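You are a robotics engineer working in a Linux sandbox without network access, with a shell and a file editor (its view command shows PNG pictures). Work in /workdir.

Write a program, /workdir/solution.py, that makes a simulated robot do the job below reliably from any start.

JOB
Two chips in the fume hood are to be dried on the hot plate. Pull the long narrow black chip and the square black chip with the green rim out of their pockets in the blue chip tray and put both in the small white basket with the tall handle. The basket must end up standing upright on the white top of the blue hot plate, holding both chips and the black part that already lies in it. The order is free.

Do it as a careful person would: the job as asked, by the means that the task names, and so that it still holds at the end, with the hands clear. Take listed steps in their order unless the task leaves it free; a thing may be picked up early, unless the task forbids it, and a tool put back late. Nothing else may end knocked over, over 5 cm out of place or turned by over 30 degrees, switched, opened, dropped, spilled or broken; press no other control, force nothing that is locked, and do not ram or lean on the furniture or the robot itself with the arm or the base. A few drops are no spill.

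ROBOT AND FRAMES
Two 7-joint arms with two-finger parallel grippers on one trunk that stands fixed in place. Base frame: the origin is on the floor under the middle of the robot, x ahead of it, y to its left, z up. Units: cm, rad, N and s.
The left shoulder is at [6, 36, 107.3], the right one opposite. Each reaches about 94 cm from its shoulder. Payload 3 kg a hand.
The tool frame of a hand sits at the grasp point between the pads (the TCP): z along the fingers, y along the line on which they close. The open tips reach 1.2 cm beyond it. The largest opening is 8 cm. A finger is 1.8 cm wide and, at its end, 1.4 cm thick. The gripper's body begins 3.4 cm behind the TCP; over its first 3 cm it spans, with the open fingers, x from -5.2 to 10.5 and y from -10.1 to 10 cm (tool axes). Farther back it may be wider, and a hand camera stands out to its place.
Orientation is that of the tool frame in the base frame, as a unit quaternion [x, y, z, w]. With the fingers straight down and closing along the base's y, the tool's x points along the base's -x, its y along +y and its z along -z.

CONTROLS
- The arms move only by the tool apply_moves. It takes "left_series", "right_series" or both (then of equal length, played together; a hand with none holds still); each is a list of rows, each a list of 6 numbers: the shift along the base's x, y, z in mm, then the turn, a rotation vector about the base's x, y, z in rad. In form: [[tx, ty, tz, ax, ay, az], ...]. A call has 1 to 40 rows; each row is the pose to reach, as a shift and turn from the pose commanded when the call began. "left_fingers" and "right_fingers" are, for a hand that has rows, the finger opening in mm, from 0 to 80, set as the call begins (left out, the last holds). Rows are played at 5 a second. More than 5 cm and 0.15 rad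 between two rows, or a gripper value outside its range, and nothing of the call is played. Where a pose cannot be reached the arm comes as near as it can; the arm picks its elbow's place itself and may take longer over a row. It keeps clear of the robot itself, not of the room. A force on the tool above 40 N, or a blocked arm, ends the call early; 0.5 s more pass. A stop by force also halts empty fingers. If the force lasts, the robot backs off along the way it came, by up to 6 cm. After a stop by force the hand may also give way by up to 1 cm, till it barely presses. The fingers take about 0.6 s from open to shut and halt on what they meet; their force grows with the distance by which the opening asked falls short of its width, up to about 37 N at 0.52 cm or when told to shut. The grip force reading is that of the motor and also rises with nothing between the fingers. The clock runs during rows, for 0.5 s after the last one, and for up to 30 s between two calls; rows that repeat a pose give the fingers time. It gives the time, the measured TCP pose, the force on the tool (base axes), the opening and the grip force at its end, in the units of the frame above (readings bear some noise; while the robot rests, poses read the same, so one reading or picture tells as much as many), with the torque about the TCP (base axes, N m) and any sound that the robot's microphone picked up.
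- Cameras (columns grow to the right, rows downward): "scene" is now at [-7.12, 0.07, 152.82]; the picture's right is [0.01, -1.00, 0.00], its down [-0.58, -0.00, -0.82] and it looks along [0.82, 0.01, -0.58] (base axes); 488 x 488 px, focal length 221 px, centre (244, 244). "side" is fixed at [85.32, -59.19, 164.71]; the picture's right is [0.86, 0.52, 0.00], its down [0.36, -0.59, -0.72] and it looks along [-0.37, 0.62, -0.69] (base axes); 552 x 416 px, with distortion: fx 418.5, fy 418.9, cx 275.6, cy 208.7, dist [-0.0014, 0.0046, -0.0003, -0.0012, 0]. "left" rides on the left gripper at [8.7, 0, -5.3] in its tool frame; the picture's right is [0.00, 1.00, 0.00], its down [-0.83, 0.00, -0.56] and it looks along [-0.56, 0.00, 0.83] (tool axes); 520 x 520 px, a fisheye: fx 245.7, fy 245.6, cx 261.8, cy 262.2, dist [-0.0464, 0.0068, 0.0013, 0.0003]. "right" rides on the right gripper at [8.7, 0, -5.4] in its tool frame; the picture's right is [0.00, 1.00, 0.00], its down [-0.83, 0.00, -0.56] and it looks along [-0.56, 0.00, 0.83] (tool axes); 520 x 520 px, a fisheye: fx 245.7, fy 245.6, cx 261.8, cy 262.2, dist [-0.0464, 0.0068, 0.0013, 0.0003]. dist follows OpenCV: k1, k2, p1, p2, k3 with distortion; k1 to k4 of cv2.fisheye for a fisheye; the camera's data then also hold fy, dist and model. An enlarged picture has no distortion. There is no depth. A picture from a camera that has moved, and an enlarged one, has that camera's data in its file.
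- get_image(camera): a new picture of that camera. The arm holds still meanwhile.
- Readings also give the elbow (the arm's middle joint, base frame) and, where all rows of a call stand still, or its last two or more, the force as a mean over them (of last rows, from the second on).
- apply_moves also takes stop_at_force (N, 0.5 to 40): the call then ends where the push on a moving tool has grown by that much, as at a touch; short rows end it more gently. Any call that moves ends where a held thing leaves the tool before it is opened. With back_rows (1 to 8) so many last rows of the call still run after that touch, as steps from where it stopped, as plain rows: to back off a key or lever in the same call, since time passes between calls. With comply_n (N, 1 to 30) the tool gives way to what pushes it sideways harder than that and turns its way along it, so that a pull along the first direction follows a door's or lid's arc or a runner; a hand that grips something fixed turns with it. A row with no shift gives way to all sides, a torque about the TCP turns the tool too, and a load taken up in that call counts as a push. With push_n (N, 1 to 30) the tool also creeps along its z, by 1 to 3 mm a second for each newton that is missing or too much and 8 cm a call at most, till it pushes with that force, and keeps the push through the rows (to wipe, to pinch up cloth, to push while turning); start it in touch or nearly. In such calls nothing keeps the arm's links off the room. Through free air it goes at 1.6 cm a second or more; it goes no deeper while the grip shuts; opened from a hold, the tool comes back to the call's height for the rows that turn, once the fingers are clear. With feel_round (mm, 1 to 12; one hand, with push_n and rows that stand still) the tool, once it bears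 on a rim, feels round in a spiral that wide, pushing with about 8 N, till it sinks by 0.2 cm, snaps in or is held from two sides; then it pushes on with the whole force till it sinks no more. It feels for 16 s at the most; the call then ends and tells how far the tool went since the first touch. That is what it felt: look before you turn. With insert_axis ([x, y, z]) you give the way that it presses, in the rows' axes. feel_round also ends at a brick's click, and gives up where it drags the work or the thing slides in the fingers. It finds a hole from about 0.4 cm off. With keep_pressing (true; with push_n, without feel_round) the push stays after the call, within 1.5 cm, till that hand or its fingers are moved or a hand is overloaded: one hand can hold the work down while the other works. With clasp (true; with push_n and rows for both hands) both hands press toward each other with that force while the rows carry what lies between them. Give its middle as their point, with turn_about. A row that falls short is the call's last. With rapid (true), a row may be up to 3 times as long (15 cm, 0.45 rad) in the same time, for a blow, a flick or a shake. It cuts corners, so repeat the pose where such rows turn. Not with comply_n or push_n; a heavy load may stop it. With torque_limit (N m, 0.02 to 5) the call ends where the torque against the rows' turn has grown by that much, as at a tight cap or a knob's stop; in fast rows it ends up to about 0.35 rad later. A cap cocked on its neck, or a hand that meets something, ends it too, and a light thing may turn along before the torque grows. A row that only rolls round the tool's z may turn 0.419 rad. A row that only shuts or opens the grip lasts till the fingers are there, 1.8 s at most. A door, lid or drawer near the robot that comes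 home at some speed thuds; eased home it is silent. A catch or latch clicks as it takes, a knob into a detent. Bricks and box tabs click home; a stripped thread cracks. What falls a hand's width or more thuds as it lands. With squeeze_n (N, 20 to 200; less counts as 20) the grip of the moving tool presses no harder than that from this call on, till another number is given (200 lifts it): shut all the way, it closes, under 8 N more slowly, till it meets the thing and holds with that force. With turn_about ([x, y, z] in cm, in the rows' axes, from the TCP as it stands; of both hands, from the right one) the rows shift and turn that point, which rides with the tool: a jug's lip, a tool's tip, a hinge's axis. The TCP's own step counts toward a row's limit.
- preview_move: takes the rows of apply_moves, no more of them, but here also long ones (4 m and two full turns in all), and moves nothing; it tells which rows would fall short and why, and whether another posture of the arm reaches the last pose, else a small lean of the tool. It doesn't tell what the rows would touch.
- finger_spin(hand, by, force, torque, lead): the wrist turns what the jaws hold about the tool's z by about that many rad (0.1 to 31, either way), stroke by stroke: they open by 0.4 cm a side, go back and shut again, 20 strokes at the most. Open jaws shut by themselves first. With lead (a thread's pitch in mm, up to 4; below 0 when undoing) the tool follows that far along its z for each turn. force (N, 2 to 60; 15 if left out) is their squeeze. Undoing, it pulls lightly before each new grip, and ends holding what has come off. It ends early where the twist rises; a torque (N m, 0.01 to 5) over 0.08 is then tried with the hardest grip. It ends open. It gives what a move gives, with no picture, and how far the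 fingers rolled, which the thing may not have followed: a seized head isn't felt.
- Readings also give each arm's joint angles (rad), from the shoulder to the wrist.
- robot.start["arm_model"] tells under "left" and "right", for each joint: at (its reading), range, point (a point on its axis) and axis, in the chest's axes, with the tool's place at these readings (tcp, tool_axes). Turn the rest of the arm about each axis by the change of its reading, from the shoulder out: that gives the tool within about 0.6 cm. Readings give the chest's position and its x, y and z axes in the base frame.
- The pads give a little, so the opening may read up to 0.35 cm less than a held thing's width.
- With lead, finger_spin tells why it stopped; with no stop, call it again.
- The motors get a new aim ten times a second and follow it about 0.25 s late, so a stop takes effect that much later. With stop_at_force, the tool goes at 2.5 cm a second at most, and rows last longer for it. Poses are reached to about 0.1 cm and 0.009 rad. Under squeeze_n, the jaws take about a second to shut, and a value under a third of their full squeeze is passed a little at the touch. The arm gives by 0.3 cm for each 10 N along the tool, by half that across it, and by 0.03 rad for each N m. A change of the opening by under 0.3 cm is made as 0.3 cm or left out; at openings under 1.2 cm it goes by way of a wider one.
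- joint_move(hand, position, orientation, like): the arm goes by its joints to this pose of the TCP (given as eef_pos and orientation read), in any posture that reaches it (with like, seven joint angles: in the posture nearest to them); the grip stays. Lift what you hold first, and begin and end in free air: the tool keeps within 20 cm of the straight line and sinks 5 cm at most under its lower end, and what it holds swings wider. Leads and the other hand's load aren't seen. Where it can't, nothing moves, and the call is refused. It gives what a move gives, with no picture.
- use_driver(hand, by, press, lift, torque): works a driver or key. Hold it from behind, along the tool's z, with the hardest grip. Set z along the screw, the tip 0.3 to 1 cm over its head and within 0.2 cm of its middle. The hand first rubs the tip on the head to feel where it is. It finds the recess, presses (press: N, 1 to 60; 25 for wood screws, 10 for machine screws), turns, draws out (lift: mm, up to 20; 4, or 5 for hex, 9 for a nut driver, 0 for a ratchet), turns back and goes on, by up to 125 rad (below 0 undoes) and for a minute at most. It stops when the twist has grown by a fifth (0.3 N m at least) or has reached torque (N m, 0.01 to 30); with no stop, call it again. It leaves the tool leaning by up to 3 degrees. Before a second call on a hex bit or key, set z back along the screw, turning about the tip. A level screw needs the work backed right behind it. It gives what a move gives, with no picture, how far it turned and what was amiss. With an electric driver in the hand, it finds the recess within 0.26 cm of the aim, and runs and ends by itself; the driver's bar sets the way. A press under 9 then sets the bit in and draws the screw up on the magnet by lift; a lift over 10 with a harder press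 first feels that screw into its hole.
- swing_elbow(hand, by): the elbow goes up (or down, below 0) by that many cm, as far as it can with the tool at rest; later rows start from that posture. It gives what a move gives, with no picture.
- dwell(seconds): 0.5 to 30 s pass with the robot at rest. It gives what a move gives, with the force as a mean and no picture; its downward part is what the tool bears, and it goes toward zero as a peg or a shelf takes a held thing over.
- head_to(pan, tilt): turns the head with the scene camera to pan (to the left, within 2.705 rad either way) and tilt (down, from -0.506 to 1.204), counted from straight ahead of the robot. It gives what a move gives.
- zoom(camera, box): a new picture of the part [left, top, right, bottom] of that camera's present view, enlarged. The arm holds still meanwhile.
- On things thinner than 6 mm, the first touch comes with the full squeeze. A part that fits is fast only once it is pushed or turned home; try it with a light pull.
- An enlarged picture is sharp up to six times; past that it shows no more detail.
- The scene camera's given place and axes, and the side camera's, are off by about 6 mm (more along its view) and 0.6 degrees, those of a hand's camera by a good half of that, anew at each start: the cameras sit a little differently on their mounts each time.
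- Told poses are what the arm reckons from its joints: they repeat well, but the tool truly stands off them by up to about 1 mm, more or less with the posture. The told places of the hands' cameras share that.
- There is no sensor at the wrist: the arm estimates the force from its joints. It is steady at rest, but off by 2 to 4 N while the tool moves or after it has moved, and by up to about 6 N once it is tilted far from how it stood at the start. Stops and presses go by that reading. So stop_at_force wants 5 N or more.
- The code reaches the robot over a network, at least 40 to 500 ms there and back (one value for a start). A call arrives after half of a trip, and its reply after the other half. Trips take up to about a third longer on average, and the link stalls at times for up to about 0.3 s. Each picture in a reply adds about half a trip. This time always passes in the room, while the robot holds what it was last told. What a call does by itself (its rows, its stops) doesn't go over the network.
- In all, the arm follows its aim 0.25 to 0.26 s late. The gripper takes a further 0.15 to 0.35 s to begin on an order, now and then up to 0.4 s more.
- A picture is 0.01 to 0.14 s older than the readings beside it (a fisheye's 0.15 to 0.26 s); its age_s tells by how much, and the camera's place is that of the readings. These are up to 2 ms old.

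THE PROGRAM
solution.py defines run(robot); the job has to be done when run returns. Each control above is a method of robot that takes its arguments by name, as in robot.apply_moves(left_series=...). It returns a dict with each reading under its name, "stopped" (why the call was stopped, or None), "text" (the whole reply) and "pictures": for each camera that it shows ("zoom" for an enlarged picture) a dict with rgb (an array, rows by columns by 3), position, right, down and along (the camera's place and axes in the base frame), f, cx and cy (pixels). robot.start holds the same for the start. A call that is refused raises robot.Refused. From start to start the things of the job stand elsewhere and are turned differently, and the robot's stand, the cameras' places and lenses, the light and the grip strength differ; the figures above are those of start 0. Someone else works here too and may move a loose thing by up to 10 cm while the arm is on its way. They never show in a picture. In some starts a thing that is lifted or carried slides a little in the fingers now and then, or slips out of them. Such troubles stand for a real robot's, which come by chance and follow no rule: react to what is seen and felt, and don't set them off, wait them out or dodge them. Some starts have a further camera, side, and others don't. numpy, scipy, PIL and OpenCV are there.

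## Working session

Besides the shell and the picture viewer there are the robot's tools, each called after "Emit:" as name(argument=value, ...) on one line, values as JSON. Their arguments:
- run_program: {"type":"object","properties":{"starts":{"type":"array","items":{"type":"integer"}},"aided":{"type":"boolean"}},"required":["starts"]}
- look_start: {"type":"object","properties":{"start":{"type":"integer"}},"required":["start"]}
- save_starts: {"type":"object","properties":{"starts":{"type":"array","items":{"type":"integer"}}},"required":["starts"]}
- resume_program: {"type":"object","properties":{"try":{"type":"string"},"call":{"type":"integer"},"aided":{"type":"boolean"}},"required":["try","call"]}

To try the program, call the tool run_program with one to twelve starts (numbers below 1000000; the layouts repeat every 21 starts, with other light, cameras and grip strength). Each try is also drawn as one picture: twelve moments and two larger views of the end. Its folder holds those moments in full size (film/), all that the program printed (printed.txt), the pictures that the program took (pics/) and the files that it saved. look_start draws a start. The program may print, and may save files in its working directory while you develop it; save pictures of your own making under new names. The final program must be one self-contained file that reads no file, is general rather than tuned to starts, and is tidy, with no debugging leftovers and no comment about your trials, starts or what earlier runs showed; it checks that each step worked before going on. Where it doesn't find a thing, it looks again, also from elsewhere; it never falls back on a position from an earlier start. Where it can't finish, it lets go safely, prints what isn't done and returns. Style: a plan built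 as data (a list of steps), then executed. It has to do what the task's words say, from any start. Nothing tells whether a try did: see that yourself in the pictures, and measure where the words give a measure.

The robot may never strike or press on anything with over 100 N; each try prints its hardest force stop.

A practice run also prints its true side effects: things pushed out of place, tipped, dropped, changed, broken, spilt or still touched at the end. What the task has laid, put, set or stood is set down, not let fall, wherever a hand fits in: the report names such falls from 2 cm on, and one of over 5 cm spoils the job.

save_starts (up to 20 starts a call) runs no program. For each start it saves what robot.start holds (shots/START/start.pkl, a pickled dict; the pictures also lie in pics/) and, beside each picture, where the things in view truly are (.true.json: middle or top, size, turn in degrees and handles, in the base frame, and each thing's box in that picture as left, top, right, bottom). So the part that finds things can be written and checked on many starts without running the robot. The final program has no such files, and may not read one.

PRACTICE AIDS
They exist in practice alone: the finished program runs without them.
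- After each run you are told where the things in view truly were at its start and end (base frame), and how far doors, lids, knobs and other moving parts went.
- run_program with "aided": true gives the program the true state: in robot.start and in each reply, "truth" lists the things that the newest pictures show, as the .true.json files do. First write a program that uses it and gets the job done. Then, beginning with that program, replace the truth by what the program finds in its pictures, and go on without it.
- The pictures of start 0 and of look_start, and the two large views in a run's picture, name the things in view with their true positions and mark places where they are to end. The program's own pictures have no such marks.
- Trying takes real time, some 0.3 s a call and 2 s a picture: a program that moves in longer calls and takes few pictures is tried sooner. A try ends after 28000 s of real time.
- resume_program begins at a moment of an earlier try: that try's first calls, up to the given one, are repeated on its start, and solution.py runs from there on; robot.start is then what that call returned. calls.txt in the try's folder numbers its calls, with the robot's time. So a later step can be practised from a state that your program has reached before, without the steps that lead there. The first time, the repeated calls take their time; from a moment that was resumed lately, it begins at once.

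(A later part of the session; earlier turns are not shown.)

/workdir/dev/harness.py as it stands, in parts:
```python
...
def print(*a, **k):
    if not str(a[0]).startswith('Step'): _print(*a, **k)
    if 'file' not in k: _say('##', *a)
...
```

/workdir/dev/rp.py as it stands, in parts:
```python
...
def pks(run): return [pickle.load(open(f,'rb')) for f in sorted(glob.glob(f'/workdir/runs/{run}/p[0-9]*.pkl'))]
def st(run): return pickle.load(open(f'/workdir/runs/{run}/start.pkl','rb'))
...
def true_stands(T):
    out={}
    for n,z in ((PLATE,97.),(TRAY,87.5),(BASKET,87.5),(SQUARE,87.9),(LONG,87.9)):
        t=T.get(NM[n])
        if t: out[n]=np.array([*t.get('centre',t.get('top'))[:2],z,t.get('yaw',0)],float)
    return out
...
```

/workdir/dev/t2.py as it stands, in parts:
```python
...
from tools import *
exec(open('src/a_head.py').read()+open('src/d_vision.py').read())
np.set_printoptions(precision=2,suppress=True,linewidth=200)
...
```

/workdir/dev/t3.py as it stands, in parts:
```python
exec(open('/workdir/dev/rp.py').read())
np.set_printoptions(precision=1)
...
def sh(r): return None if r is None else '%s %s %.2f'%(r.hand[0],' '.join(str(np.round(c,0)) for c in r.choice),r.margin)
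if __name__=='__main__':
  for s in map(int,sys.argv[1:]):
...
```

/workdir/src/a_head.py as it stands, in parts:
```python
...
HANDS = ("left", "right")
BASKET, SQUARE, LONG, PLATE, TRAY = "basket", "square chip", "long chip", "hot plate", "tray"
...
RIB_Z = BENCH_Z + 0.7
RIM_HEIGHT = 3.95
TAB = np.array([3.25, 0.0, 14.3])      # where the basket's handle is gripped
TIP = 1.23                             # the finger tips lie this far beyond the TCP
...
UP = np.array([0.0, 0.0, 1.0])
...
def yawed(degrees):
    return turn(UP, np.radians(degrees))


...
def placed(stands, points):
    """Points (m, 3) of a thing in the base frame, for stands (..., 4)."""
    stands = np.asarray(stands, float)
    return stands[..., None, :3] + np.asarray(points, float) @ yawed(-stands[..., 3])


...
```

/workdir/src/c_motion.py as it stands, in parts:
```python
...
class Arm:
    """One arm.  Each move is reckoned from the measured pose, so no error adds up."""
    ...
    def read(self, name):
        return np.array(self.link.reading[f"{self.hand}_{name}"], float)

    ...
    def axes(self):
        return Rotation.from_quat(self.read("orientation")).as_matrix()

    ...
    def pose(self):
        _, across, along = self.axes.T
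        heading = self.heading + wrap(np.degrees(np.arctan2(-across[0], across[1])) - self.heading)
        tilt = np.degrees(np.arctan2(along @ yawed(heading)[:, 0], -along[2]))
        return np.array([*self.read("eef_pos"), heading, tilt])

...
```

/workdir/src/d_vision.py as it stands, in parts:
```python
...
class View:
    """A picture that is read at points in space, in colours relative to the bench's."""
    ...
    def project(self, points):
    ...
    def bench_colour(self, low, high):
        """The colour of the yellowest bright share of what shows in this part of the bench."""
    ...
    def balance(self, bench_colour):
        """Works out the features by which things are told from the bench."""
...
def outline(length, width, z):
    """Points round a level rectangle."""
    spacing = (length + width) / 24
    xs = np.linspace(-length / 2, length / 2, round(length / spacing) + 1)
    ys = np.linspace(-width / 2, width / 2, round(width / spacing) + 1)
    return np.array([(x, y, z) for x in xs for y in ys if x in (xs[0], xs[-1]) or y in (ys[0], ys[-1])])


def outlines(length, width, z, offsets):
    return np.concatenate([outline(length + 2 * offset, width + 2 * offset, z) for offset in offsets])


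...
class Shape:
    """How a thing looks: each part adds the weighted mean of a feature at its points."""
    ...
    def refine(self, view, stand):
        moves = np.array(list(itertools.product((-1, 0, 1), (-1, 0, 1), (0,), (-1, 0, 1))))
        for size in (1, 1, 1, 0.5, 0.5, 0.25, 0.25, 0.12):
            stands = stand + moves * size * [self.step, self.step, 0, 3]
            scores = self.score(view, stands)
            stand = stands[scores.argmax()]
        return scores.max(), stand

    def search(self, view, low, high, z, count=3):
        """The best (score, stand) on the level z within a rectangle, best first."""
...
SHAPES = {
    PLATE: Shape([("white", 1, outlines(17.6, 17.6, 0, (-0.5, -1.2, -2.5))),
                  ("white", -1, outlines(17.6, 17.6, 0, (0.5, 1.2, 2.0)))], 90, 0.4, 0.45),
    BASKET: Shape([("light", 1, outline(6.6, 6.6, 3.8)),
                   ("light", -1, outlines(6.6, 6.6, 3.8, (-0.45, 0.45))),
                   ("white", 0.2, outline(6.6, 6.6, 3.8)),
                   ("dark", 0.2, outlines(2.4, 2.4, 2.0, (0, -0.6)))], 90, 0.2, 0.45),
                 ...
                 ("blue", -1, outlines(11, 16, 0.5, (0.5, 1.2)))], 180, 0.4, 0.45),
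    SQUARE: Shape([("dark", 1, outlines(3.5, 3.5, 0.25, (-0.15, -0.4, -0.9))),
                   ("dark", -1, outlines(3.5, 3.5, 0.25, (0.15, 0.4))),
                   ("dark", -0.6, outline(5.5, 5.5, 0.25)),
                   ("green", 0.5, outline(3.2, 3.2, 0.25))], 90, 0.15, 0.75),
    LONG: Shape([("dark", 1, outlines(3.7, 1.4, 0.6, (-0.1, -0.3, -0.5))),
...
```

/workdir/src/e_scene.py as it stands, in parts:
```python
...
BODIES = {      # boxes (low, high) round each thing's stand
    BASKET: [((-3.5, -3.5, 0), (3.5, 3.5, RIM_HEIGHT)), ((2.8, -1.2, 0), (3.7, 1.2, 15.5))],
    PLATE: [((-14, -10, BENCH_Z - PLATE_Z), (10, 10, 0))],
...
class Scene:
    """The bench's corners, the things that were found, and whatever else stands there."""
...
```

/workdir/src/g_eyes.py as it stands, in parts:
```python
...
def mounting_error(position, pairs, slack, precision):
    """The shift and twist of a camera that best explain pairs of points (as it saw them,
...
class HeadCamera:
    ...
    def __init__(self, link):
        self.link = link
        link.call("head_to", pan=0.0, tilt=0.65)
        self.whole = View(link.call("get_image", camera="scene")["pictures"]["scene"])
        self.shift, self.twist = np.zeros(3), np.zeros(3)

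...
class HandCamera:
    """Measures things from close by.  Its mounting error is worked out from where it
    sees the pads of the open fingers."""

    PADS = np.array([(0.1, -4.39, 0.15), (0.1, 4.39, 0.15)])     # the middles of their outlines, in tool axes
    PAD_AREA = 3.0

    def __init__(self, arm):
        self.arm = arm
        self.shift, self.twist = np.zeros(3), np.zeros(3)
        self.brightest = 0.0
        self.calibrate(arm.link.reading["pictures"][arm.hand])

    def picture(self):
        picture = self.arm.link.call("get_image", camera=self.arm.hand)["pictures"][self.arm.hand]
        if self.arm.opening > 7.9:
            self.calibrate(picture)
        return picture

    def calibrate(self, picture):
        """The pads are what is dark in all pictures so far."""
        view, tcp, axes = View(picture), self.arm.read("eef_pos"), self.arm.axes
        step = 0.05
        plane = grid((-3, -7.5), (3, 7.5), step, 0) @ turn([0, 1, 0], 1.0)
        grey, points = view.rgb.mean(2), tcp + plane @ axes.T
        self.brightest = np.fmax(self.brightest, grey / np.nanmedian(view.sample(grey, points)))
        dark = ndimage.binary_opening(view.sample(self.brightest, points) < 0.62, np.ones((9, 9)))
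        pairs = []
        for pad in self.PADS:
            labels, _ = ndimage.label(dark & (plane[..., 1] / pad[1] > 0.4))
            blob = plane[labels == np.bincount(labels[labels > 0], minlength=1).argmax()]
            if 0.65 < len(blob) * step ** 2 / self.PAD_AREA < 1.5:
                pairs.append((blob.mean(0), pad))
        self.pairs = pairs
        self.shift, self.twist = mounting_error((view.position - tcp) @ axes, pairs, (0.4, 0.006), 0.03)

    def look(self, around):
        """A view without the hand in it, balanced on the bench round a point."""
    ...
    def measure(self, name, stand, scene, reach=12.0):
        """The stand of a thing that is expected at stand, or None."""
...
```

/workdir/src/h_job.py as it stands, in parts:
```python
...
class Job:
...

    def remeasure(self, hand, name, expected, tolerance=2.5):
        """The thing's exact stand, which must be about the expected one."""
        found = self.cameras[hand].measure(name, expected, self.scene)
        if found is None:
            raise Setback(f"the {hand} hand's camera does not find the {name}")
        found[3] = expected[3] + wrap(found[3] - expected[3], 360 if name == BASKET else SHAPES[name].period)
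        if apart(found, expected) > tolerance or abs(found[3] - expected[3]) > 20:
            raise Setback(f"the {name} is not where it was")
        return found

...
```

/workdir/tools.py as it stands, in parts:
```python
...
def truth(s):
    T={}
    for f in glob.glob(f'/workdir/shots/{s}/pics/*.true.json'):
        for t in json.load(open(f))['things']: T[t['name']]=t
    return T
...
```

```bash
cd /workdir && cat > dev/v1.py <<'EOF'
exec(open('/workdir/dev/rp.py').read())
class FakeLink:
    def __init__(s,reading): s.reading=dict(reading); s.next=None
    def call(s,control,**a):
        s.reading.update(s.next['reading']); return {'pictures':s.next['pics']}
def replay(run,hook):
    S=st(run); link=FakeLink(S); arms={h:Arm(link,h) for h in HANDS}; cams={h:HandCamera(arms[h]) for h in HANDS}
    for p in pks(run):
        h=p['args'].get('camera')
        if h not in HANDS: continue
        link.next=p; link.reading.update(p['reading'])
        if 'measure' in p: hook(p,cams[h],arms[h])
        else: cams[h].picture()
if __name__=='__main__':
  for run in sys.argv[1:]:
    print(run)
    def hook(p,cam,arm):
        name=p['measure']; sc=Scene(None,None,p['stands']); T=p['true']
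        if T is None: T=true_stands(p['truth']).get(name)
        if T is None: T=true_stands({t['name']:t for q in pks(run) for t in q['truth'].values()}).get(name)
        f=cam.measure(name,p['expected'],sc); R=yawed(-arm.pose[3]); sh,tw=cam.shift.copy(),cam.twist.copy()
        cam.shift[:]=0; cam.twist[:]=0; keep=cam.calibrate; cam.calibrate=lambda p:None
        g=cam.measure(name,p['expected'],sc); cam.shift,cam.twist,cam.calibrate=sh,tw,keep
        e=lambda f: None if f is None else (R@(f-T)[:3])[:2]
        print('  ',p['n'],arm.hand[0],name[:4],'tilt %.0f'%arm.pose[4],'cal',e(f),'raw',e(g),'shift',sh,len(cam.pairs))
    replay(run,hook)
EOF
python3 dev/v1.py 017_start42 017_start43 018_start44 018_start46 018_start47 018_start50 018_start51 018_start52
```

```text
017_start42
   17 r squa tilt 20 cal None raw None shift [-0.43 -0.03  0.06] 2
   21 r bask tilt 40 cal None raw None shift [-0.49 -0.07  0.06] 2
   36 l long tilt 0 cal [ 0.28 -0.04] raw [ 0.53 -0.4 ] shift [0.09 0.29 0.35] 2
   48 l bask tilt 25 cal [-0.58 -0.08] raw [-0.22 -0.46] shift [0.09 0.29 0.35] 2
   76 l squa tilt 0 cal [0.11 0.02] raw [ 0.31 -0.35] shift [0.09 0.29 0.35] 2
   98 l bask tilt 25 cal [-0.56 -0.07] raw [-0.21 -0.43] shift [0.09 0.29 0.35] 2
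   126 r bask tilt 50 cal [-0.4 -0.1] raw [-1.02 -0.14] shift [-0.49 -0.07  0.06] 2
017_start43
   18 l squa tilt -0 cal [0.31 0.09] raw [0.61 0.08] shift [0.3  0.04 0.04] 2
   22 l bask tilt 40 cal None raw None shift [0.34 0.06 0.02] 2
   36 l long tilt -0 cal [0.26 0.06] raw [ 0.59 -0.06] shift [0.34 0.06 0.02] 2
   52 l bask tilt 25 cal [-0.7  -0.19] raw [-0.23 -0.24] shift [0.34 0.06 0.02] 2
   82 l squa tilt 0 cal [-0.01  0.03] raw [ 0.34 -0.02] shift [0.34 0.06 0.02] 2
   105 l bask tilt 25 cal [-0.73 -0.14] raw [-0.26 -0.2 ] shift [0.34 0.06 0.02] 2
   131 r bask tilt 50 cal [-0.33  0.18] raw [-0.2   0.45] shift [ 0.01 -0.17 -0.52] 2
018_start44
   18 l squa tilt 0 cal [ 0.22 -0.01] raw [ 0.09 -0.14] shift [-0.14  0.09 -0.05] 2
   33 l squa tilt -0 cal [0.23 0.02] raw [ 0.07 -0.11] shift [-0.16  0.12 -0.02] 2
   48 l squa tilt 0 cal [0.19 0.06] raw [ 0.09 -0.09] shift [-0.1   0.1  -0.04] 2
   60 r bask tilt 0 cal [ 0.04 -0.05] raw [-0.06 -0.1 ] shift [-0.1  -0.   -0.02] 2
   80 l long tilt -0 cal [0.18 0.09] raw [ 0.07 -0.08] shift [-0.1   0.1  -0.04] 2
   92 l bask tilt 25 cal [-0.57 -0.05] raw [-0.73 -0.17] shift [-0.1   0.1  -0.04] 2
   119 l squa tilt 0 cal [ 0.04 -0.07] raw [-0.07 -0.2 ] shift [-0.1   0.1  -0.04] 2
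   141 l bask tilt 25 cal [-0.65 -0.05] raw [-0.81 -0.18] shift [-0.1   0.1  -0.04] 2
018_start46
   18 l squa tilt -0 cal [0.19 0.24] raw None shift [ 0.19 -0.04 -0.4 ] 2
   29 r bask tilt 40 cal None raw None shift [-0.22  0.09  0.04] 2
   44 l long tilt 0 cal [ 0.05 -0.07] raw [ 0.13 -0.  ] shift [ 0.19 -0.04 -0.4 ] 2
   58 l bask tilt 25 cal [-0.81 -0.28] raw [-0.53 -0.02] shift [ 0.19 -0.04 -0.4 ] 2
   86 l squa tilt -0 cal [ 0.2  -0.32] raw [ 0.27 -0.34] shift [ 0.19 -0.04 -0.4 ] 2
   123 l squa tilt -0 cal [-0.09 -0.19] raw [ 0.21 -0.13] shift [ 0.19 -0.04 -0.4 ] 2
   160 l squa tilt 0 cal [-0.11 -0.24] raw [ 0.15 -0.2 ] shift [ 0.19 -0.04 -0.4 ] 2
   185 l bask tilt 25 cal [-0.71 -0.13] raw [-0.53 -0.09] shift [ 0.19 -0.04 -0.4 ] 2
   213 r bask tilt 35 cal [-0.4   0.03] raw [-0.7  -0.09] shift [-0.22  0.09  0.04] 2
018_start47
   18 l squa tilt 0 cal None raw None shift [-0.3  -0.13 -0.26] 2
   29 r bask tilt -0 cal [0.09 0.19] raw [-0.38 -0.26] shift [-0.49  0.41  0.53] 2
   45 r bask tilt 35 cal [-0.45  0.16] raw [-1.02 -0.3 ] shift [-0.49  0.41  0.53] 2
   79 l long tilt -0 cal [0.35 0.18] raw [-0.06  0.34] shift [-0.3  -0.13 -0.26] 2
   92 l bask tilt 25 cal [-0.55 -0.03] raw [-1.03  0.41] shift [-0.3  -0.13 -0.26] 2
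   122 l squa tilt 0 cal [0.2 0.1] raw [-0.17  0.28] shift [-0.3  -0.13 -0.26] 2
   145 l bask tilt 25 cal [-0.6  -0.03] raw [-0.96 -0.  ] shift [-0.3  -0.13 -0.26] 2
   174 r bask tilt 35 cal [-0.53 -0.04] raw [-1.09 -0.47] shift [-0.49  0.41  0.53] 2
018_start50
   18 l squa tilt -0 cal [ 0.12 -0.08] raw [-0.67  0.37] shift [-0.79 -0.32  0.68] 2
   31 r bask tilt 20 cal [-0.02 -0.01] raw [-0.52 -0.01] shift [-0.47 -0.02  0.2 ] 2
   48 r bask tilt 20 cal [-0.54 -0.05] raw [-1.04 -0.04] shift [-0.47 -0.02  0.2 ] 2
   82 l long tilt 0 cal [ 0.26 -0.04] raw [-0.41  0.38] shift [-0.79 -0.32  0.68] 2
   94 l bask tilt 25 cal [-0.68 -0.11] raw [-1.37  0.3 ] shift [-0.79 -0.32  0.68] 2
   121 l squa tilt -0 cal [ 0.14 -0.06] raw [-0.49  0.26] shift [-0.79 -0.32  0.68] 2
   145 l bask tilt 25 cal [-0.64 -0.02] raw [-1.4   0.36] shift [-0.79 -0.32  0.68] 2
   169 r bask tilt 50 cal [-0.37 -0.09] raw [-0.95 -0.13] shift [-0.47 -0.02  0.2 ] 2
018_start51
   16 l squa tilt -0 cal [0.05 0.09] raw None shift [-0.32 -0.03 -0.29] 2
   26 r bask tilt 0 cal [ 0.23 -0.13] raw [-0.4   0.32] shift [-0.59 -0.41 -0.19] 2
   43 r bask tilt 35 cal [-0.33  0.09] raw [-1.03  0.64] shift [-0.59 -0.41 -0.19] 2
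   78 l long tilt -0 cal [0.24 0.14] raw [-0.16  0.26] shift [-0.32 -0.03 -0.29] 2
   91 l bask tilt 25 cal [-0.67 -0.16] raw [-1.19 -0.4 ] shift [-0.32 -0.03 -0.29] 2
   119 l squa tilt -0 cal [-0.01 -0.03] raw [-0.3  0.1] shift [-0.32 -0.03 -0.29] 2
   143 l bask tilt 25 cal [-0.59 -0.1 ] raw [-0.86  0.24] shift [-0.32 -0.03 -0.29] 2
   171 r bask tilt 50 cal [-0.32  0.11] raw [-0.95  0.83] shift [-0.59 -0.41 -0.19] 2
018_start52
   17 r squa tilt 0 cal [0.23 0.  ] raw [ 0.19 -0.43] shift [-0.05  0.37 -0.19] 2
   21 r bask tilt 20 cal None raw None shift [-0.08  0.43 -0.18] 2
   35 r bask tilt 20 cal [-0.16  0.15] raw [-0.28 -0.29] shift [-0.08  0.43 -0.18] 2
   69 r long tilt -0 cal [0.28 0.15] raw [ 0.13 -0.3 ] shift [-0.08  0.43 -0.18] 2
   82 r bask tilt 25 cal [-0.5   0.05] raw [-0.69 -0.39] shift [-0.08  0.43 -0.18] 2
   109 r squa tilt 0 cal [0.24 0.06] raw [ 0.1  -0.37] shift [-0.08  0.43 -0.18] 2
   131 r bask tilt 25 cal [-0.52  0.07] raw [-0.69 -0.38] shift [-0.08  0.43 -0.18] 2
   152 r bask tilt 50 cal [-0.12 -0.02] raw None shift [-0.08  0.43 -0.18] 2
   173 r bask tilt 50 cal [-0.12  0.04] raw None shift [-0.08  0.43 -0.18] 2
```

```bash
cd /workdir && cat > dev/v2.py <<'EOF'
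__name__='x'; exec(open('/workdir/dev/v1.py').read())
from PIL import ImageDraw
def crop(view,name,stands,half=6,size=380,label=''):
    c=view.project(stands[0][:3]+[0,0,2*(name==BASKET)]); r=np.linalg.norm(view.project(stands[0][:3]+view.axes[0]*half+[0,0,2*(name==BASKET)])-c)
    im=Image.fromarray(np.nan_to_num(view.rgb).astype(np.uint8)).transform((size,size),Image.EXTENT,(c[0]-r+.5,c[1]-r+.5,c[0]+r+.5,c[1]+r+.5),Image.BICUBIC); d=ImageDraw.Draw(im)
    for s,col in zip(stands,('red','lime')):
        if s is None: continue
        pts={BASKET:outline(7,7,3.95),SQUARE:outline(3.5,3.5,0.4),LONG:outline(3.7,1.4,0.8),PLATE:outline(17.6,17.6,0)}[name]
        for u in (view.project(placed(s,pts))-c+r)*size/(2*r): d.ellipse([u[0]-1,u[1]-1,u[0]+1,u[1]+1],fill=col)
    d.text((3,3),label,fill='red'); return im
def sheet(ims,cols,out='/tmp/s.png'):
    w,h=ims[0].size; S=Image.new('RGB',(w*cols,h*((len(ims)+cols-1)//cols)))
    for i,im in enumerate(ims): S.paste(im,(i%cols*w,i//cols*h))
    S.save(out)
def tr(p,run,name):
    T=p.get('true') if p.get('measure')==name else None
    if T is None: T=true_stands(p['truth']).get(name)
    if T is None:
        for q in pks(run):
            T=true_stands(q['truth']).get(name)
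            if T is not None: break
    return T
if sys.argv[0].endswith('v2.py'):
  ims=[]
  for a in sys.argv[1:]:
    run,ns=a.split(':'); ns=list(map(int,ns.split(',')))
    def hook(p,cam,arm):
        name=p['measure']; v=cam.look(p['expected'])
        if p['n'] in ns:
            T=tr(p,run,name); s,f=SHAPES[name].search(v,T[:2]-3,T[:2]+3,p['expected'][2],2)[0]
            ims.append(crop(v,name,[T,f],6 if name==BASKET else 4,label='%s %d %.2f'%(run,p['n'],s)))
    replay(run,hook)
  sheet(ims,4)
EOF
python3 dev/v2.py 018_start47:18,29,45,79,92,145 018_start46:18,58,86,123,213 018_start52:152
```

```text
(no output)
```

View /tmp/s.png

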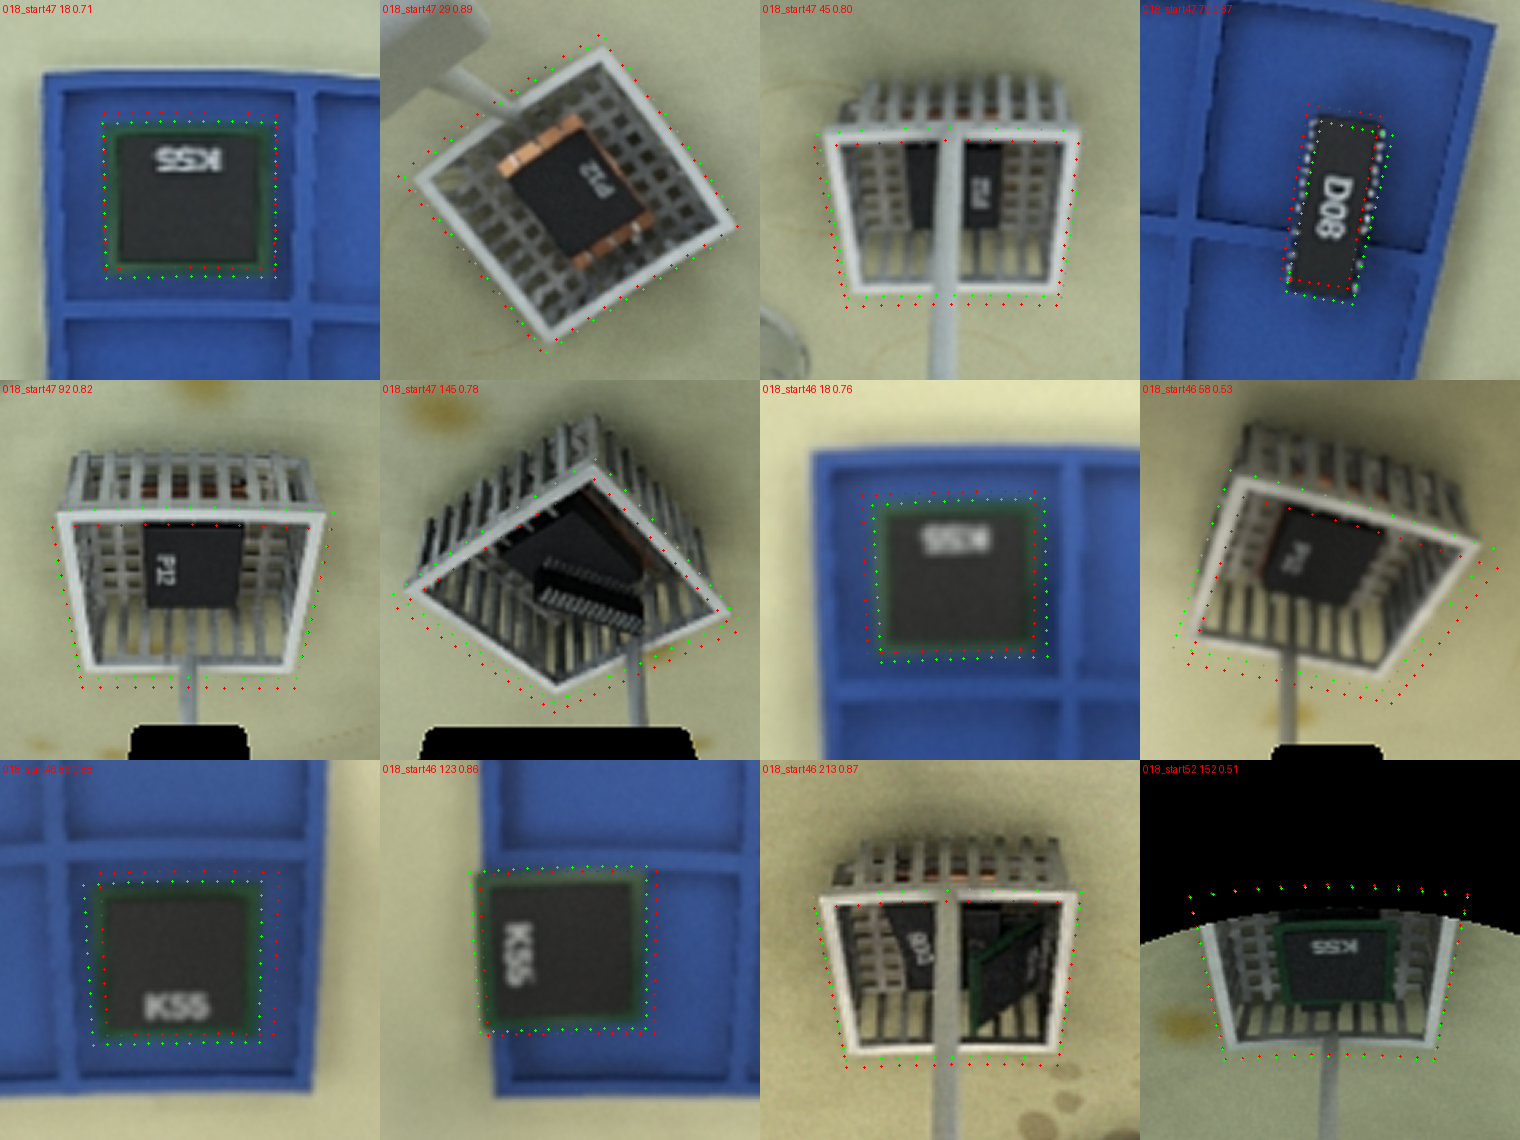

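```bash
cd /workdir && cat > dev/v3.py <<'EOF'
exec(open('/workdir/dev/v2.py').read())
RUNS=['017_start42','017_start43']+['018_start%d'%i for i in range(44,53)]
D=[]
HandCamera.PADS=np.array([(float(sys.argv[1]),-float(sys.argv[2]),float(sys.argv[3])),(float(sys.argv[1]),float(sys.argv[2]),float(sys.argv[3]))])
sh=[]
for run in RUNS:
    def hook(p,cam,arm):
        name=p['measure']; v=cam.look(p['expected']); T=tr(p,run,name).copy(); T[2]=p['expected'][2]
        D.append((run,p['n'],name,v,T,arm.pose)); C[run,arm.hand]=np.r_[cam.shift,cam.twist*57]
    C={}; replay(run,hook); sh+=list(C.values())
print('mean/std calibration',np.mean(sh,0),np.std(sh,0))
def stats(name,shape):
    R=[]
    for run,n,nm,v,T,pose in D:
        if nm!=name: continue
        s,f=shape.refine(v,T); s,f=shape.refine(v,f); d=T[:3]-v.position; 
        if np.degrees(np.arccos(d@v.axes[2]/np.linalg.norm(d)))>45: continue
        R.append([s,*(yawed(-pose[3])@(f-T)[:3])[:2],np.hypot(*d[:2])/(-d[2]-3*(name==BASKET))])
    R=np.array(R); k=np.polyfit(R[:,3],R[:,1],1)
    return 'n %d score %.2f min %.2f mean %s std %s fit %s'%(len(R),R[:,0].mean(),R[:,0].min(),R[:,1:3].mean(0),R[:,1:3].std(0),k)
for n in (SQUARE,LONG): print(n,stats(n,SHAPES[n]))
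for z in (3.0,3.3,3.6):
    for a in (6.4,6.6,6.8):
        print(z,a,stats(BASKET,Shape([("light", 1, outline(a,a,z)),("light", -1, outlines(a,a,z,(-0.45, 0.45))),("white", 0.2, outline(a,a,z)),("dark", 0.2, outlines(2.4, 2.4, 2.0, (0, -0.6)))], 90, 0.2, 0.45)))
for a in (3.3,3.4,3.5):
    print(a,stats(SQUARE,Shape([("dark", 1, outlines(a,a, 0.25, (-0.15, -0.4, -0.9))),("dark", -1, outlines(a,a, 0.25, (0.15, 0.4))),("dark", -0.6, outline(5.5, 5.5, 0.25)),("green", 0.5, outline(a-.3,a-.3, 0.25))], 90, 0.15, 0.75)))
EOF
python3 dev/v3.py 0.3 4.39 0.15; grep -h -A3 '"dipping basket"' shots/0/pics/*scene.true.json | head -5; python3 -c "
from tools import *
for k,v in truth(0).items(): print(v)" | cut -c1-250 | grep -i -E "basket|chip|module|top"
```

```text
mean/std calibration [ 0.04  0.    0.01  0.    0.   -0.  ] [0.32 0.23 0.29 0.13 0.03 0.08]
square chip n 20 score 0.82 min 0.66 mean [-0.06 -0.01] std [0.12 0.12] fit [-0.69  0.04]
long chip n 9 score 0.75 min 0.64 mean [0.01 0.03] std [0.1  0.09] fit [-2.88  0.76]
3.0 6.4 n 35 score 0.76 min 0.66 mean [-0.07 -0.05] std [0.1  0.09] fit [-0.06 -0.02]
3.0 6.6 n 35 score 0.89 min 0.77 mean [-0.04 -0.06] std [0.1 0.1] fit [-0.03 -0.02]
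3.0 6.8 n 35 score 0.88 min 0.68 mean [-0.05 -0.06] std [0.09 0.1 ] fit [-0.04 -0.02]
3.3 6.4 n 35 score 0.86 min 0.43 mean [-0.29 -0.04] std [0.13 0.12] fit [-0.31 -0.03]
3.3 6.6 n 35 score 0.89 min 0.39 mean [-0.29 -0.03] std [0.13 0.12] fit [-0.34 -0.01]
3.3 6.8 n 35 score 0.78 min 0.48 mean [-0.28 -0.06] std [0.12 0.1 ] fit [-0.29 -0.03]
3.6 6.4 n 35 score 0.72 min 0.17 mean [-0.17 -0.03] std [0.32 0.22] fit [ 0.15 -0.3 ]
3.6 6.6 n 35 score 0.76 min 0.38 mean [-0.34 -0.07] std [0.33 0.15] fit [-0.19 -0.19]
3.6 6.8 n 35 score 0.60 min 0.46 mean [-0.47 -0.05] std [0.16 0.11] fit [-0.47 -0.07]
3.3 n 20 score 0.85 min 0.71 mean [-0.06 -0.04] std [0.1  0.12] fit [-0.58  0.02]
3.4 n 20 score 0.85 min 0.69 mean [-0.06 -0.02] std [0.12 0.12] fit [-0.66  0.03]
3.5 n 20 score 0.82 min 0.66 mean [-0.06 -0.01] std [0.12 0.12] fit [-0.69  0.04]
{"time_s": 0.0, "things": [{"name": "long chip", "centre": [62.7, -7.2, 88.5], "size": [3.7, 1.4, 0.8], "yaw": -35.0, "tilt": 6, "foot_top_z": [87.9, 89.1]}, {"name": "dipping basket", "centre": [65.6, -30.6, 95.2], "size": [7.2, 7.0, 15.5], "yaw": -19.0, "tilt": 0, "foot_top_z": [87.5, 103.0], "box": [309, 234, 329, 276]}, {"name": "ball grid chip", "centre": [57.5, -11.0, 88.1], "size": [3.5, 3.5, 0.4], "yaw": -90.0, "tilt": 0, "foot_top_z": [87.9, 88.3], "box": [271, 278, 280, 284]}, {"name": "blue hot plate top", "top": [70.0, 22.0, 97.0], "size": [17.6, 17.6], "yaw": -90.0}, {"name": "blue hot plate heat dial", "centre": [56.7, 15.6, 92.2], "handles": [[56.4, 15.6, 92.2]], "moves": "turns", "axis": [1.0, 0.0, 0.0], "pivot": [58.0, 15.6, 92.2], "now": 0.0, "shut_open": [0.0, 240.0], "box": [205, 271, 212, 279]}, {"name": "blue hot plate power switch", "centre": [57.2, 29.4, 92.5], "handles": [[56.8, 29.4, 92.4]], "moves": "turns", "axis":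 [0.0, 1.0, 0.0], "pivot": [57.3, 29.4, 92.5], "now": -13.0, "shut_open": [-13.0, 13.0]}, {"name": "chip tray", "centre": [60.0, -6.0, 87.8], "size": [16.0, 11.0, 0.7], "yaw": -90.0, "tilt": 0, "foot_top_z": [87.5, 88.2], "box": [243, 268, 284, 288]}, {"name": "blue hot plate", "centre": [69.0, 22.0, 92.2], "size": [20.0, 22.0, 9.5], "yaw": -90.0, "tilt": 0, "foot_top_z": [87.5, 97.0], "box": [167, 234, 223, 280]}]}
{'name': 'long chip', 'centre': [62.7, -7.2, 88.5], 'size': [3.7, 1.4, 0.8], 'yaw': -35.0, 'tilt': 6, 'foot_top_z': [87.9, 89.1], 'box': [180, 266, 192, 282]}
{'name': 'dipping basket', 'centre': [65.6, -30.6, 95.2], 'size': [7.2, 7.0, 15.5], 'yaw': -19.0, 'tilt': 0, 'foot_top_z': [87.5, 103.0], 'box': [76, 264, 124, 338]}
{'name': 'ball grid chip', 'centre': [57.5, -11.0, 88.1], 'size': [3.5, 3.5, 0.4], 'yaw': -90.0, 'tilt': 0, 'foot_top_z': [87.9, 88.3], 'box': [157, 245, 175, 260]}
{'name': 'blue hot plate top', 'top': [70.0, 22.0, 97.0], 'size': [17.6, 17.6], 'yaw': -90.0}
{'name': 'chip tray', 'centre': [60.0, -6.0, 87.8], 'size': [16.0, 11.0, 0.7], 'yaw': -90.0, 'tilt': 0, 'foot_top_z': [87.5, 88.2], 'box': [151, 238, 228, 284]}
{'name': 'blue hot plate', 'centre': [69.0, 22.0, 92.2], 'size': [20.0, 22.0, 9.5], 'yaw': -90.0, 'tilt': 0, 'foot_top_z': [87.5, 97.0], 'box': [271, 257, 377, 353]}
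```

```bash
cd /workdir && python3 - <<'EOF'
p='src/g_eyes.py'; s=open(p).read()
s=s.replace("[(0.1, -4.39, 0.15), (0.1, 4.39, 0.15)]","[(0.27, -4.39, 0.15), (0.27, 4.39, 0.15)]")
s=s.replace("        self.pairs = pairs\n","        self.pairs = pairs; self.areas = areas\n").replace("        pairs = []\n        for pad in self.PADS:","        pairs, areas = [], []\n        for pad in self.PADS:").replace("            if 0.65 < len(blob)","            areas.append(len(blob) * step ** 2)\n            if 0.65 < len(blob)")
open(p,'w').write(s)
p='src/d_vision.py'; s=open(p).read()
s=s.replace('''    BASKET: Shape([("light", 1, outline(6.6, 6.6, 3.8)),
                   ("light", -1, outlines(6.6, 6.6, 3.8, (-0.45, 0.45))),
                   ("white", 0.2, outline(6.6, 6.6, 3.8)),''','''    BASKET: Shape([("light", 1, outline(6.7, 6.7, RIM_HEIGHT)),
                   ("light", -1, outlines(6.7, 6.7, RIM_HEIGHT, (-0.45, 0.45))),
                   ("white", 0.2, outline(6.7, 6.7, RIM_HEIGHT)),''')
s=s.replace('''outlines(3.5, 3.5, 0.25, (-0.15, -0.4, -0.9))),
                   ("dark", -1, outlines(3.5, 3.5, 0.25, (0.15, 0.4))),''','''outlines(3.35, 3.35, 0.25, (-0.15, -0.4, -0.9))),
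                   ("dark", -1, outlines(3.35, 3.35, 0.25, (0.15, 0.4))),''').replace('outline(3.2, 3.2, 0.25)','outline(3.1, 3.1, 0.25)')
open(p,'w').write(s)
p='src/a_head.py'; s=open(p).read()
s=s.replace("RIM_HEIGHT = 3.95","RIM_HEIGHT = 3.0").replace("TAB = np.array([3.25, 0.0, 14.3])","TAB = np.array([3.25, 0.0, 13.9])"); open(p,'w').write(s)
p='src/e_scene.py'; s=open(p).read()
s=s.replace("(3.5, 3.5, RIM_HEIGHT)","(3.5, 3.5, 3.7)"); open(p,'w').write(s)
EOF
cat > dev/v4.py <<'EOF'
exec(open('/workdir/dev/v2.py').read())
RUNS=['017_start42','017_start43']+['018_start%d'%i for i in range(44,53)]
cal=HandCamera.calibrate
for run in RUNS:
    L={'left':[],'right':[]}
    def c2(self,p):
        cal(self,p); L[self.arm.hand].append('%.1f/%.1f %s'%(*self.areas,np.round(self.shift,1)))
    HandCamera.calibrate=c2
    replay(run,lambda p,cam,arm:cam.picture())
    for h in L: print(run[4:],h[0],' | '.join(L[h][:4]).replace('  ',' '))
EOF
python3 dev/v4.py
```

```text
start42 l 3.1/2.9 [0.3 0.3 0.3] | 3.1/2.8 [0.3 0.3 0.3]
start42 r 3.6/3.4 [-0.3 -0.  0.1] | 3.3/3.3 [-0.3 -0.1 0. ] | 3.3/3.2 [-0.3 -0.  0.1] | 3.3/3.3 [-0.3 -0.1 0.1]
start43 l 2.8/2.8 [0.5 0. 0. ] | 2.8/2.7 [0.5 0. 0. ] | 2.7/2.7 [0.5 0. 0. ] | 2.7/2.7 [0.5 0.1 0. ]
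start43 r 2.9/2.8 [ 0.1 -0.1 -0.5] | 2.7/2.8 [ 0.2 -0.2 -0.5]
start44 l 4.8/4.5 [1.1 0.9 2.2] | 3.0/3.1 [ 0.  0.1 -0. ] | 3.0/3.0 [ 0.  0.1 -0. ] | 3.0/3.0 [ 0.  0.1 -0. ]
start44 r 3.0/3.0 [ 0.1 0. -0. ] | 2.9/2.9 [ 0.1 0. -0. ] | 2.9/2.9 [ 0.1 -0. -0. ]
start45 l 3.2/3.1 [0.1 0.1 0.2] | 3.1/3.0 [0.1 0.2 0.2]
start45 r 4.9/2.9 [0.3 0.5 0.1] | 2.9/2.6 [ 0.3 0.5 -0.1] | 2.9/2.7 [ 0.4 0.5 -0.1] | 2.9/2.7 [ 0.4 0.4 -0.1]
start46 l 2.6/2.7 [ 0.4 -0. -0.4] | 2.6/2.6 [ 0.4 -0. -0.4] | 2.6/2.6 [ 0.4 -0. -0.4]
start46 r 3.5/3.3 [-0.  0.1 0.1] | 3.2/3.1 [-0.1 0.1 0.1] | 3.1/3.1 [-0.1 0.1 0. ]
start47 l 4.2/4.7 [ 1. -1.  1.8] | 2.9/3.1 [-0.1 -0.2 -0.3] | 2.9/3.1 [-0.1 -0.1 -0.3]
start47 r 3.7/3.4 [-0.3 0.4 0.5] | 3.6/3.3 [-0.3 0.5 0.5] | 3.6/3.3 [-0.3 0.4 0.5]
start48 l 4.4/4.4 [ 3.3 -0.  1.6] | 3.2/3.2 [-0.2 -0.1 0.3] | 3.3/3.3 [-0.2 -0.1 0.3]
start48 r 3.2/3.3 [-0.1 -0.2 0.1] | 3.1/3.1 [-0.1 -0.2 0.1] | 3.0/3.1 [-0.1 -0.1 0.1]
start49 l 2.7/2.9 [ 0.5 -0.2 -0.1] | 2.6/2.8 [ 0.5 -0.2 -0.1] | 2.6/2.8 [ 0.4 -0.2 -0.1]
start49 r 2.9/2.9 [ 0.5 -0. -0. ] | 2.7/2.8 [ 0.4 -0. -0.1] | 2.7/2.7 [ 0.5 -0.1 -0. ]
start50 l 3.8/4.1 [-0.6 -0.3 0.7] | 3.8/3.9 [-0.6 -0.3 0.7] | 3.7/3.9 [-0.6 -0.3 0.7]
start50 r 3.7/4.5 [0. 0.1 0.1] | 3.3/3.3 [-0.3 -0.  0.1] | 3.3/3.4 [-0.3 -0.  0.2]
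start51 l 3.0/3.1 [-0.1 0. -0.3] | 3.0/3.1 [-0.1 -0. -0.3] | 2.9/3.1 [-0.1 -0. -0.3]
start51 r 3.7/3.6 [-0.4 -0.4 -0.1] | 3.2/3.4 [-0.5 -0.4 -0.1] | 3.2/3.4 [-0.4 -0.4 -0.2]
start52 l 3.0/3.1 [ 0. -0.2 -0.3] | 2.8/3.0 [-0. -0.2 -0.3]
start52 r 3.0/2.9 [ 0.2 0.3 -0.1] | 3.0/2.9 [ 0.1 0.3 -0.1] | 2.9/2.9 [ 0.1 0.4 -0.2] | 3.0/2.8 [ 0.1 0.4 -0.2]
```

```bash
cd /workdir && cat > dev/v5.py <<'EOF'
exec(open('/workdir/dev/v2.py').read())
RUNS=['017_start42','017_start43']+['018_start%d'%i for i in range(44,53)]
data=[]
for run in RUNS:
    P=pks(run); allT={}
    for q in P[::-1]: allT.update(true_stands(q['truth']))
    Z=[p for p in P if p['control']=='zoom']; W=[p for p in Z if p['args']['box'][2]-p['args']['box'][0]>150]
    wide=View(W[0]['pics']['zoom']); col=wide.bench_colour((55,-40),(100,30)); wide.balance(col)
    pairs=[]
    for name,h in ((SQUARE,.25),(BASKET,3)):
        for p in Z[1:5]:
            v=View(p['pics']['zoom']).balance(col); T=allT[name]; u=v.project(T[:3])
            if 150<u[0]<340 and 100<u[1]<440:
                s,f=SHAPES[name].search(v,T[:2]-5,T[:2]+5,T[2],2)[0]
                if s>0.4: pairs.append((f[:3]+h*UP,T[:3]+h*UP)); break
    sh,tw=mounting_error(wide.position,pairs[:1],(0.7,0.011),0.25); sh2,tw2=mounting_error(wide.position,pairs,(0.7,0.011),0.25)
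    data.append((run,allT,[(View(p['pics']['zoom'],sh,tw).balance(col)) for p in W[:4]],View(W[0]['pics']['zoom'],sh2,tw2).balance(col)))
    f=SHAPES[BASKET].search(data[-1][2][0],allT[BASKET][:2]-4,allT[BASKET][:2]+4,87.5,1)[0]
    print(run,len(pairs),'raw',(pairs[0][0]-pairs[0][1])[:2],'basket after',(f[1]-allT[BASKET])[:2],round(f[0],2))
for size,lev in ((17.6,0),(18.2,-0.4),(18.6,-0.6),(19,-0.6),(18.6,-1.0)):
    shp=Shape([("white",1,outlines(size,size,lev,(-0.5,-1.2,-2.5))),("white",-1,outlines(size,size,lev,(0.5,1.2,2.0)))],90,0.4,0.45)
    E=[];J=[];S=[];E2=[]
    for run,T,V,v2 in data:
        r=[shp.search(v,T[PLATE][:2]-6,T[PLATE][:2]+6,97,1)[0] for v in V]; e=np.array([(f-T[PLATE])[:2] for s,f in r]); E.append(e.mean(0)); J.append(np.ptp(e,axis=0)); S+=[s for s,f in r]
        E2.append((shp.search(v2,T[PLATE][:2]-6,T[PLATE][:2]+6,97,1)[0][1]-T[PLATE])[:2])
    print(size,lev,'mean',np.mean(E,0),'std',np.std(E,0),'two pairs',np.mean(E2,0),np.std(E2,0),'jitter',np.max(J,0),'score',np.min(S).round(2),np.mean(S).round(2))
EOF
python3 dev/v5.py
```

```text
017_start42 2 raw [ 0.57 -0.13] basket after [0.3  0.15] 0.79
017_start43 2 raw [-0.86 -0.35] basket after [0.42 0.17] 0.67
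018_start44 2 raw [-0.29 -0.31] basket after [0.5  0.25] 0.68
018_start45 2 raw [-0.01  0.47] basket after [0.1  0.37] 0.6
018_start46 2 raw [-2.17  0.87] basket after [0.5  0.37] 0.63
018_start47 2 raw [-0.14 -0.16] basket after [0.07 0.33] 0.6
018_start48 2 raw [-0.71  0.74] basket after [ 0.33 -0.05] 0.76
018_start49 2 raw [ 1.21 -0.78] basket after [-0.2   0.07] 0.53
018_start50 2 raw [-0.86 -0.18] basket after [0.3 0.1] 0.65
018_start51 2 raw [0.02 0.55] basket after [0.38 0.07] 0.58
018_start52 2 raw [ 2.09 -0.69] basket after [ 0.62 -0.25] 0.65
17.6 0 mean [-0.45  0.09] std [0.52 0.38] two pairs [-0.59  0.14] [0.38 0.4 ] jitter [0.75 0.8 ] score 0.67 0.74
18.2 -0.4 mean [0.23 0.29] std [0.43 0.43] two pairs [0.28 0.18] [0.37 0.39] jitter [0.7  0.05] score 0.75 0.84
18.6 -0.6 mean [0.6  0.25] std [0.46 0.27] two pairs [0.64 0.22] [0.42 0.22] jitter [0.05 0.25] score 0.81 0.9
19 -0.6 mean [0.69 0.15] std [0.37 0.41] two pairs [0.72 0.1 ] [0.33 0.38] jitter [0.55 0.1 ] score 0.88 0.94
18.6 -1.0 mean [1.03 0.4 ] std [0.46 0.34] two pairs [1.09 0.32] [0.43 0.27] jitter [0.25 0.3 ] score 0.78 0.88
```

```bash
cd /workdir && grep -h -B5 -A4 "refused" runs/018_start51/dev.log runs/018_start44/dev.log | cut -c1-330; grep -n -i "refus" runs/018_start51/calls.txt runs/018_start44/calls.txt | cut -c1-400; sed -n 20,30p runs/018_start51/calls.txt | cut -c1-300
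```

```text
  58 apply r t=97.5 [65.98, -13.63, 101.8] F [-3.1, 0.1, -0.3] w 0.78 g 23.8   
  59 apply r t=99.4 [65.98, -13.63, 101.8] F [-2.7, 0.4, -1.2] w 4.39 g 0.0 {'right_fingers': 44.0}  
  60 apply r t=100.8 [67.29, -15.13, 104.65] F [-2.5, -0.5, -1.6] w 4.39 g 0.0   
  61 apply r t=102.1 [68.02, -15.94, 108.78] F [-2.6, -0.1, -1.4] w 4.39 g 0.0   
  63 joint r t=105.3 [33.74, -12.69, 98.83] F [-0.3, 1.5, 1.0] w 4.39 g 0.0   
## Setback: joint_move was refused: it found no way there; nothing moved
  65 joint r t=108.2 [24.18, -29.18, 95.79] F [1.7, 2.9, 0.6] w 4.39 g 0.1   
  66 joint r t=110.2 [26.58, -37.48, 108.96] F [0.8, 1.7, -0.2] w 4.39 g 0.1   
  67 joint r t=112.3 [21.97, -41.99, 113.96] F [0.3, -1.0, -0.8] w 4.39 g 0.1   
    survey {'hot ': ([65.4, 27.6, 97.0, 0.0], [0.4, 0.6]), 'tray': ([55.5, -0.9, 87.5, 0.4], None), 'bask': ([68.2, -11.5, 87.5, -139.1], [-0.3, 0.1]), 'squa': ([52.8, -6.1, 87.9, 1.1], [0.3, -0.1]), 'long': ([57.5, -7.3, 87.9, 24.8], [0.2, -0.1])}
--
  59 joint r t=106.9 [77.73, -14.49, 104.46] F [-0.7, 1.3, -0.2] w 8.0 g 0.1   
    measure right basket found [ 69.85 -14.35  87.5  -98.25] ERR [ 0.04 -0.05 -0.25]
  61 joint r t=110.1 [66.64, -32.43, 95.12] F [0.4, 1.1, 1.2] w 8.0 g 0.1   
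  62 joint r t=112.6 [53.84, -44.91, 96.53] F [-0.9, -0.5, -0.9] w 8.0 g 0.0   
  63 joint r t=114.5 [31.47, -50.18, 94.23] F [-0.7, -0.6, -1.3] w 8.0 g 0.0   
## Setback: joint_move was refused: it found no way there; nothing moved
  65 joint r t=118.1 [22.98, -39.81, 94.18] F [-1.8, -0.5, 0.4] w 8.0 g 0.0   
  66 joint r t=119.8 [23.58, -39.02, 101.05] F [-1.2, -0.3, -0.5] w 8.0 g 0.0   
  67 joint r t=121.6 [22.21, -39.01, 106.61] F [0.0, 0.4, 0.7] w 8.0 g 0.2   
  68 joint r t=123.8 [22.0, -42.04, 113.98] F [-1.4, 1.0, -1.2] w 8.0 g 0.0   
20 28.2 s joint_move
21 31.1 s joint_move
22 33.2 s joint_move
23 35.1 s joint_move
24 36.6 s joint_move
25 38.1 s joint_move
26 38.3 s get_image
27 42.1 s joint_move
28 44.0 s joint_move
29 46.3 s joint_move
30 47.9 s joint_move
```

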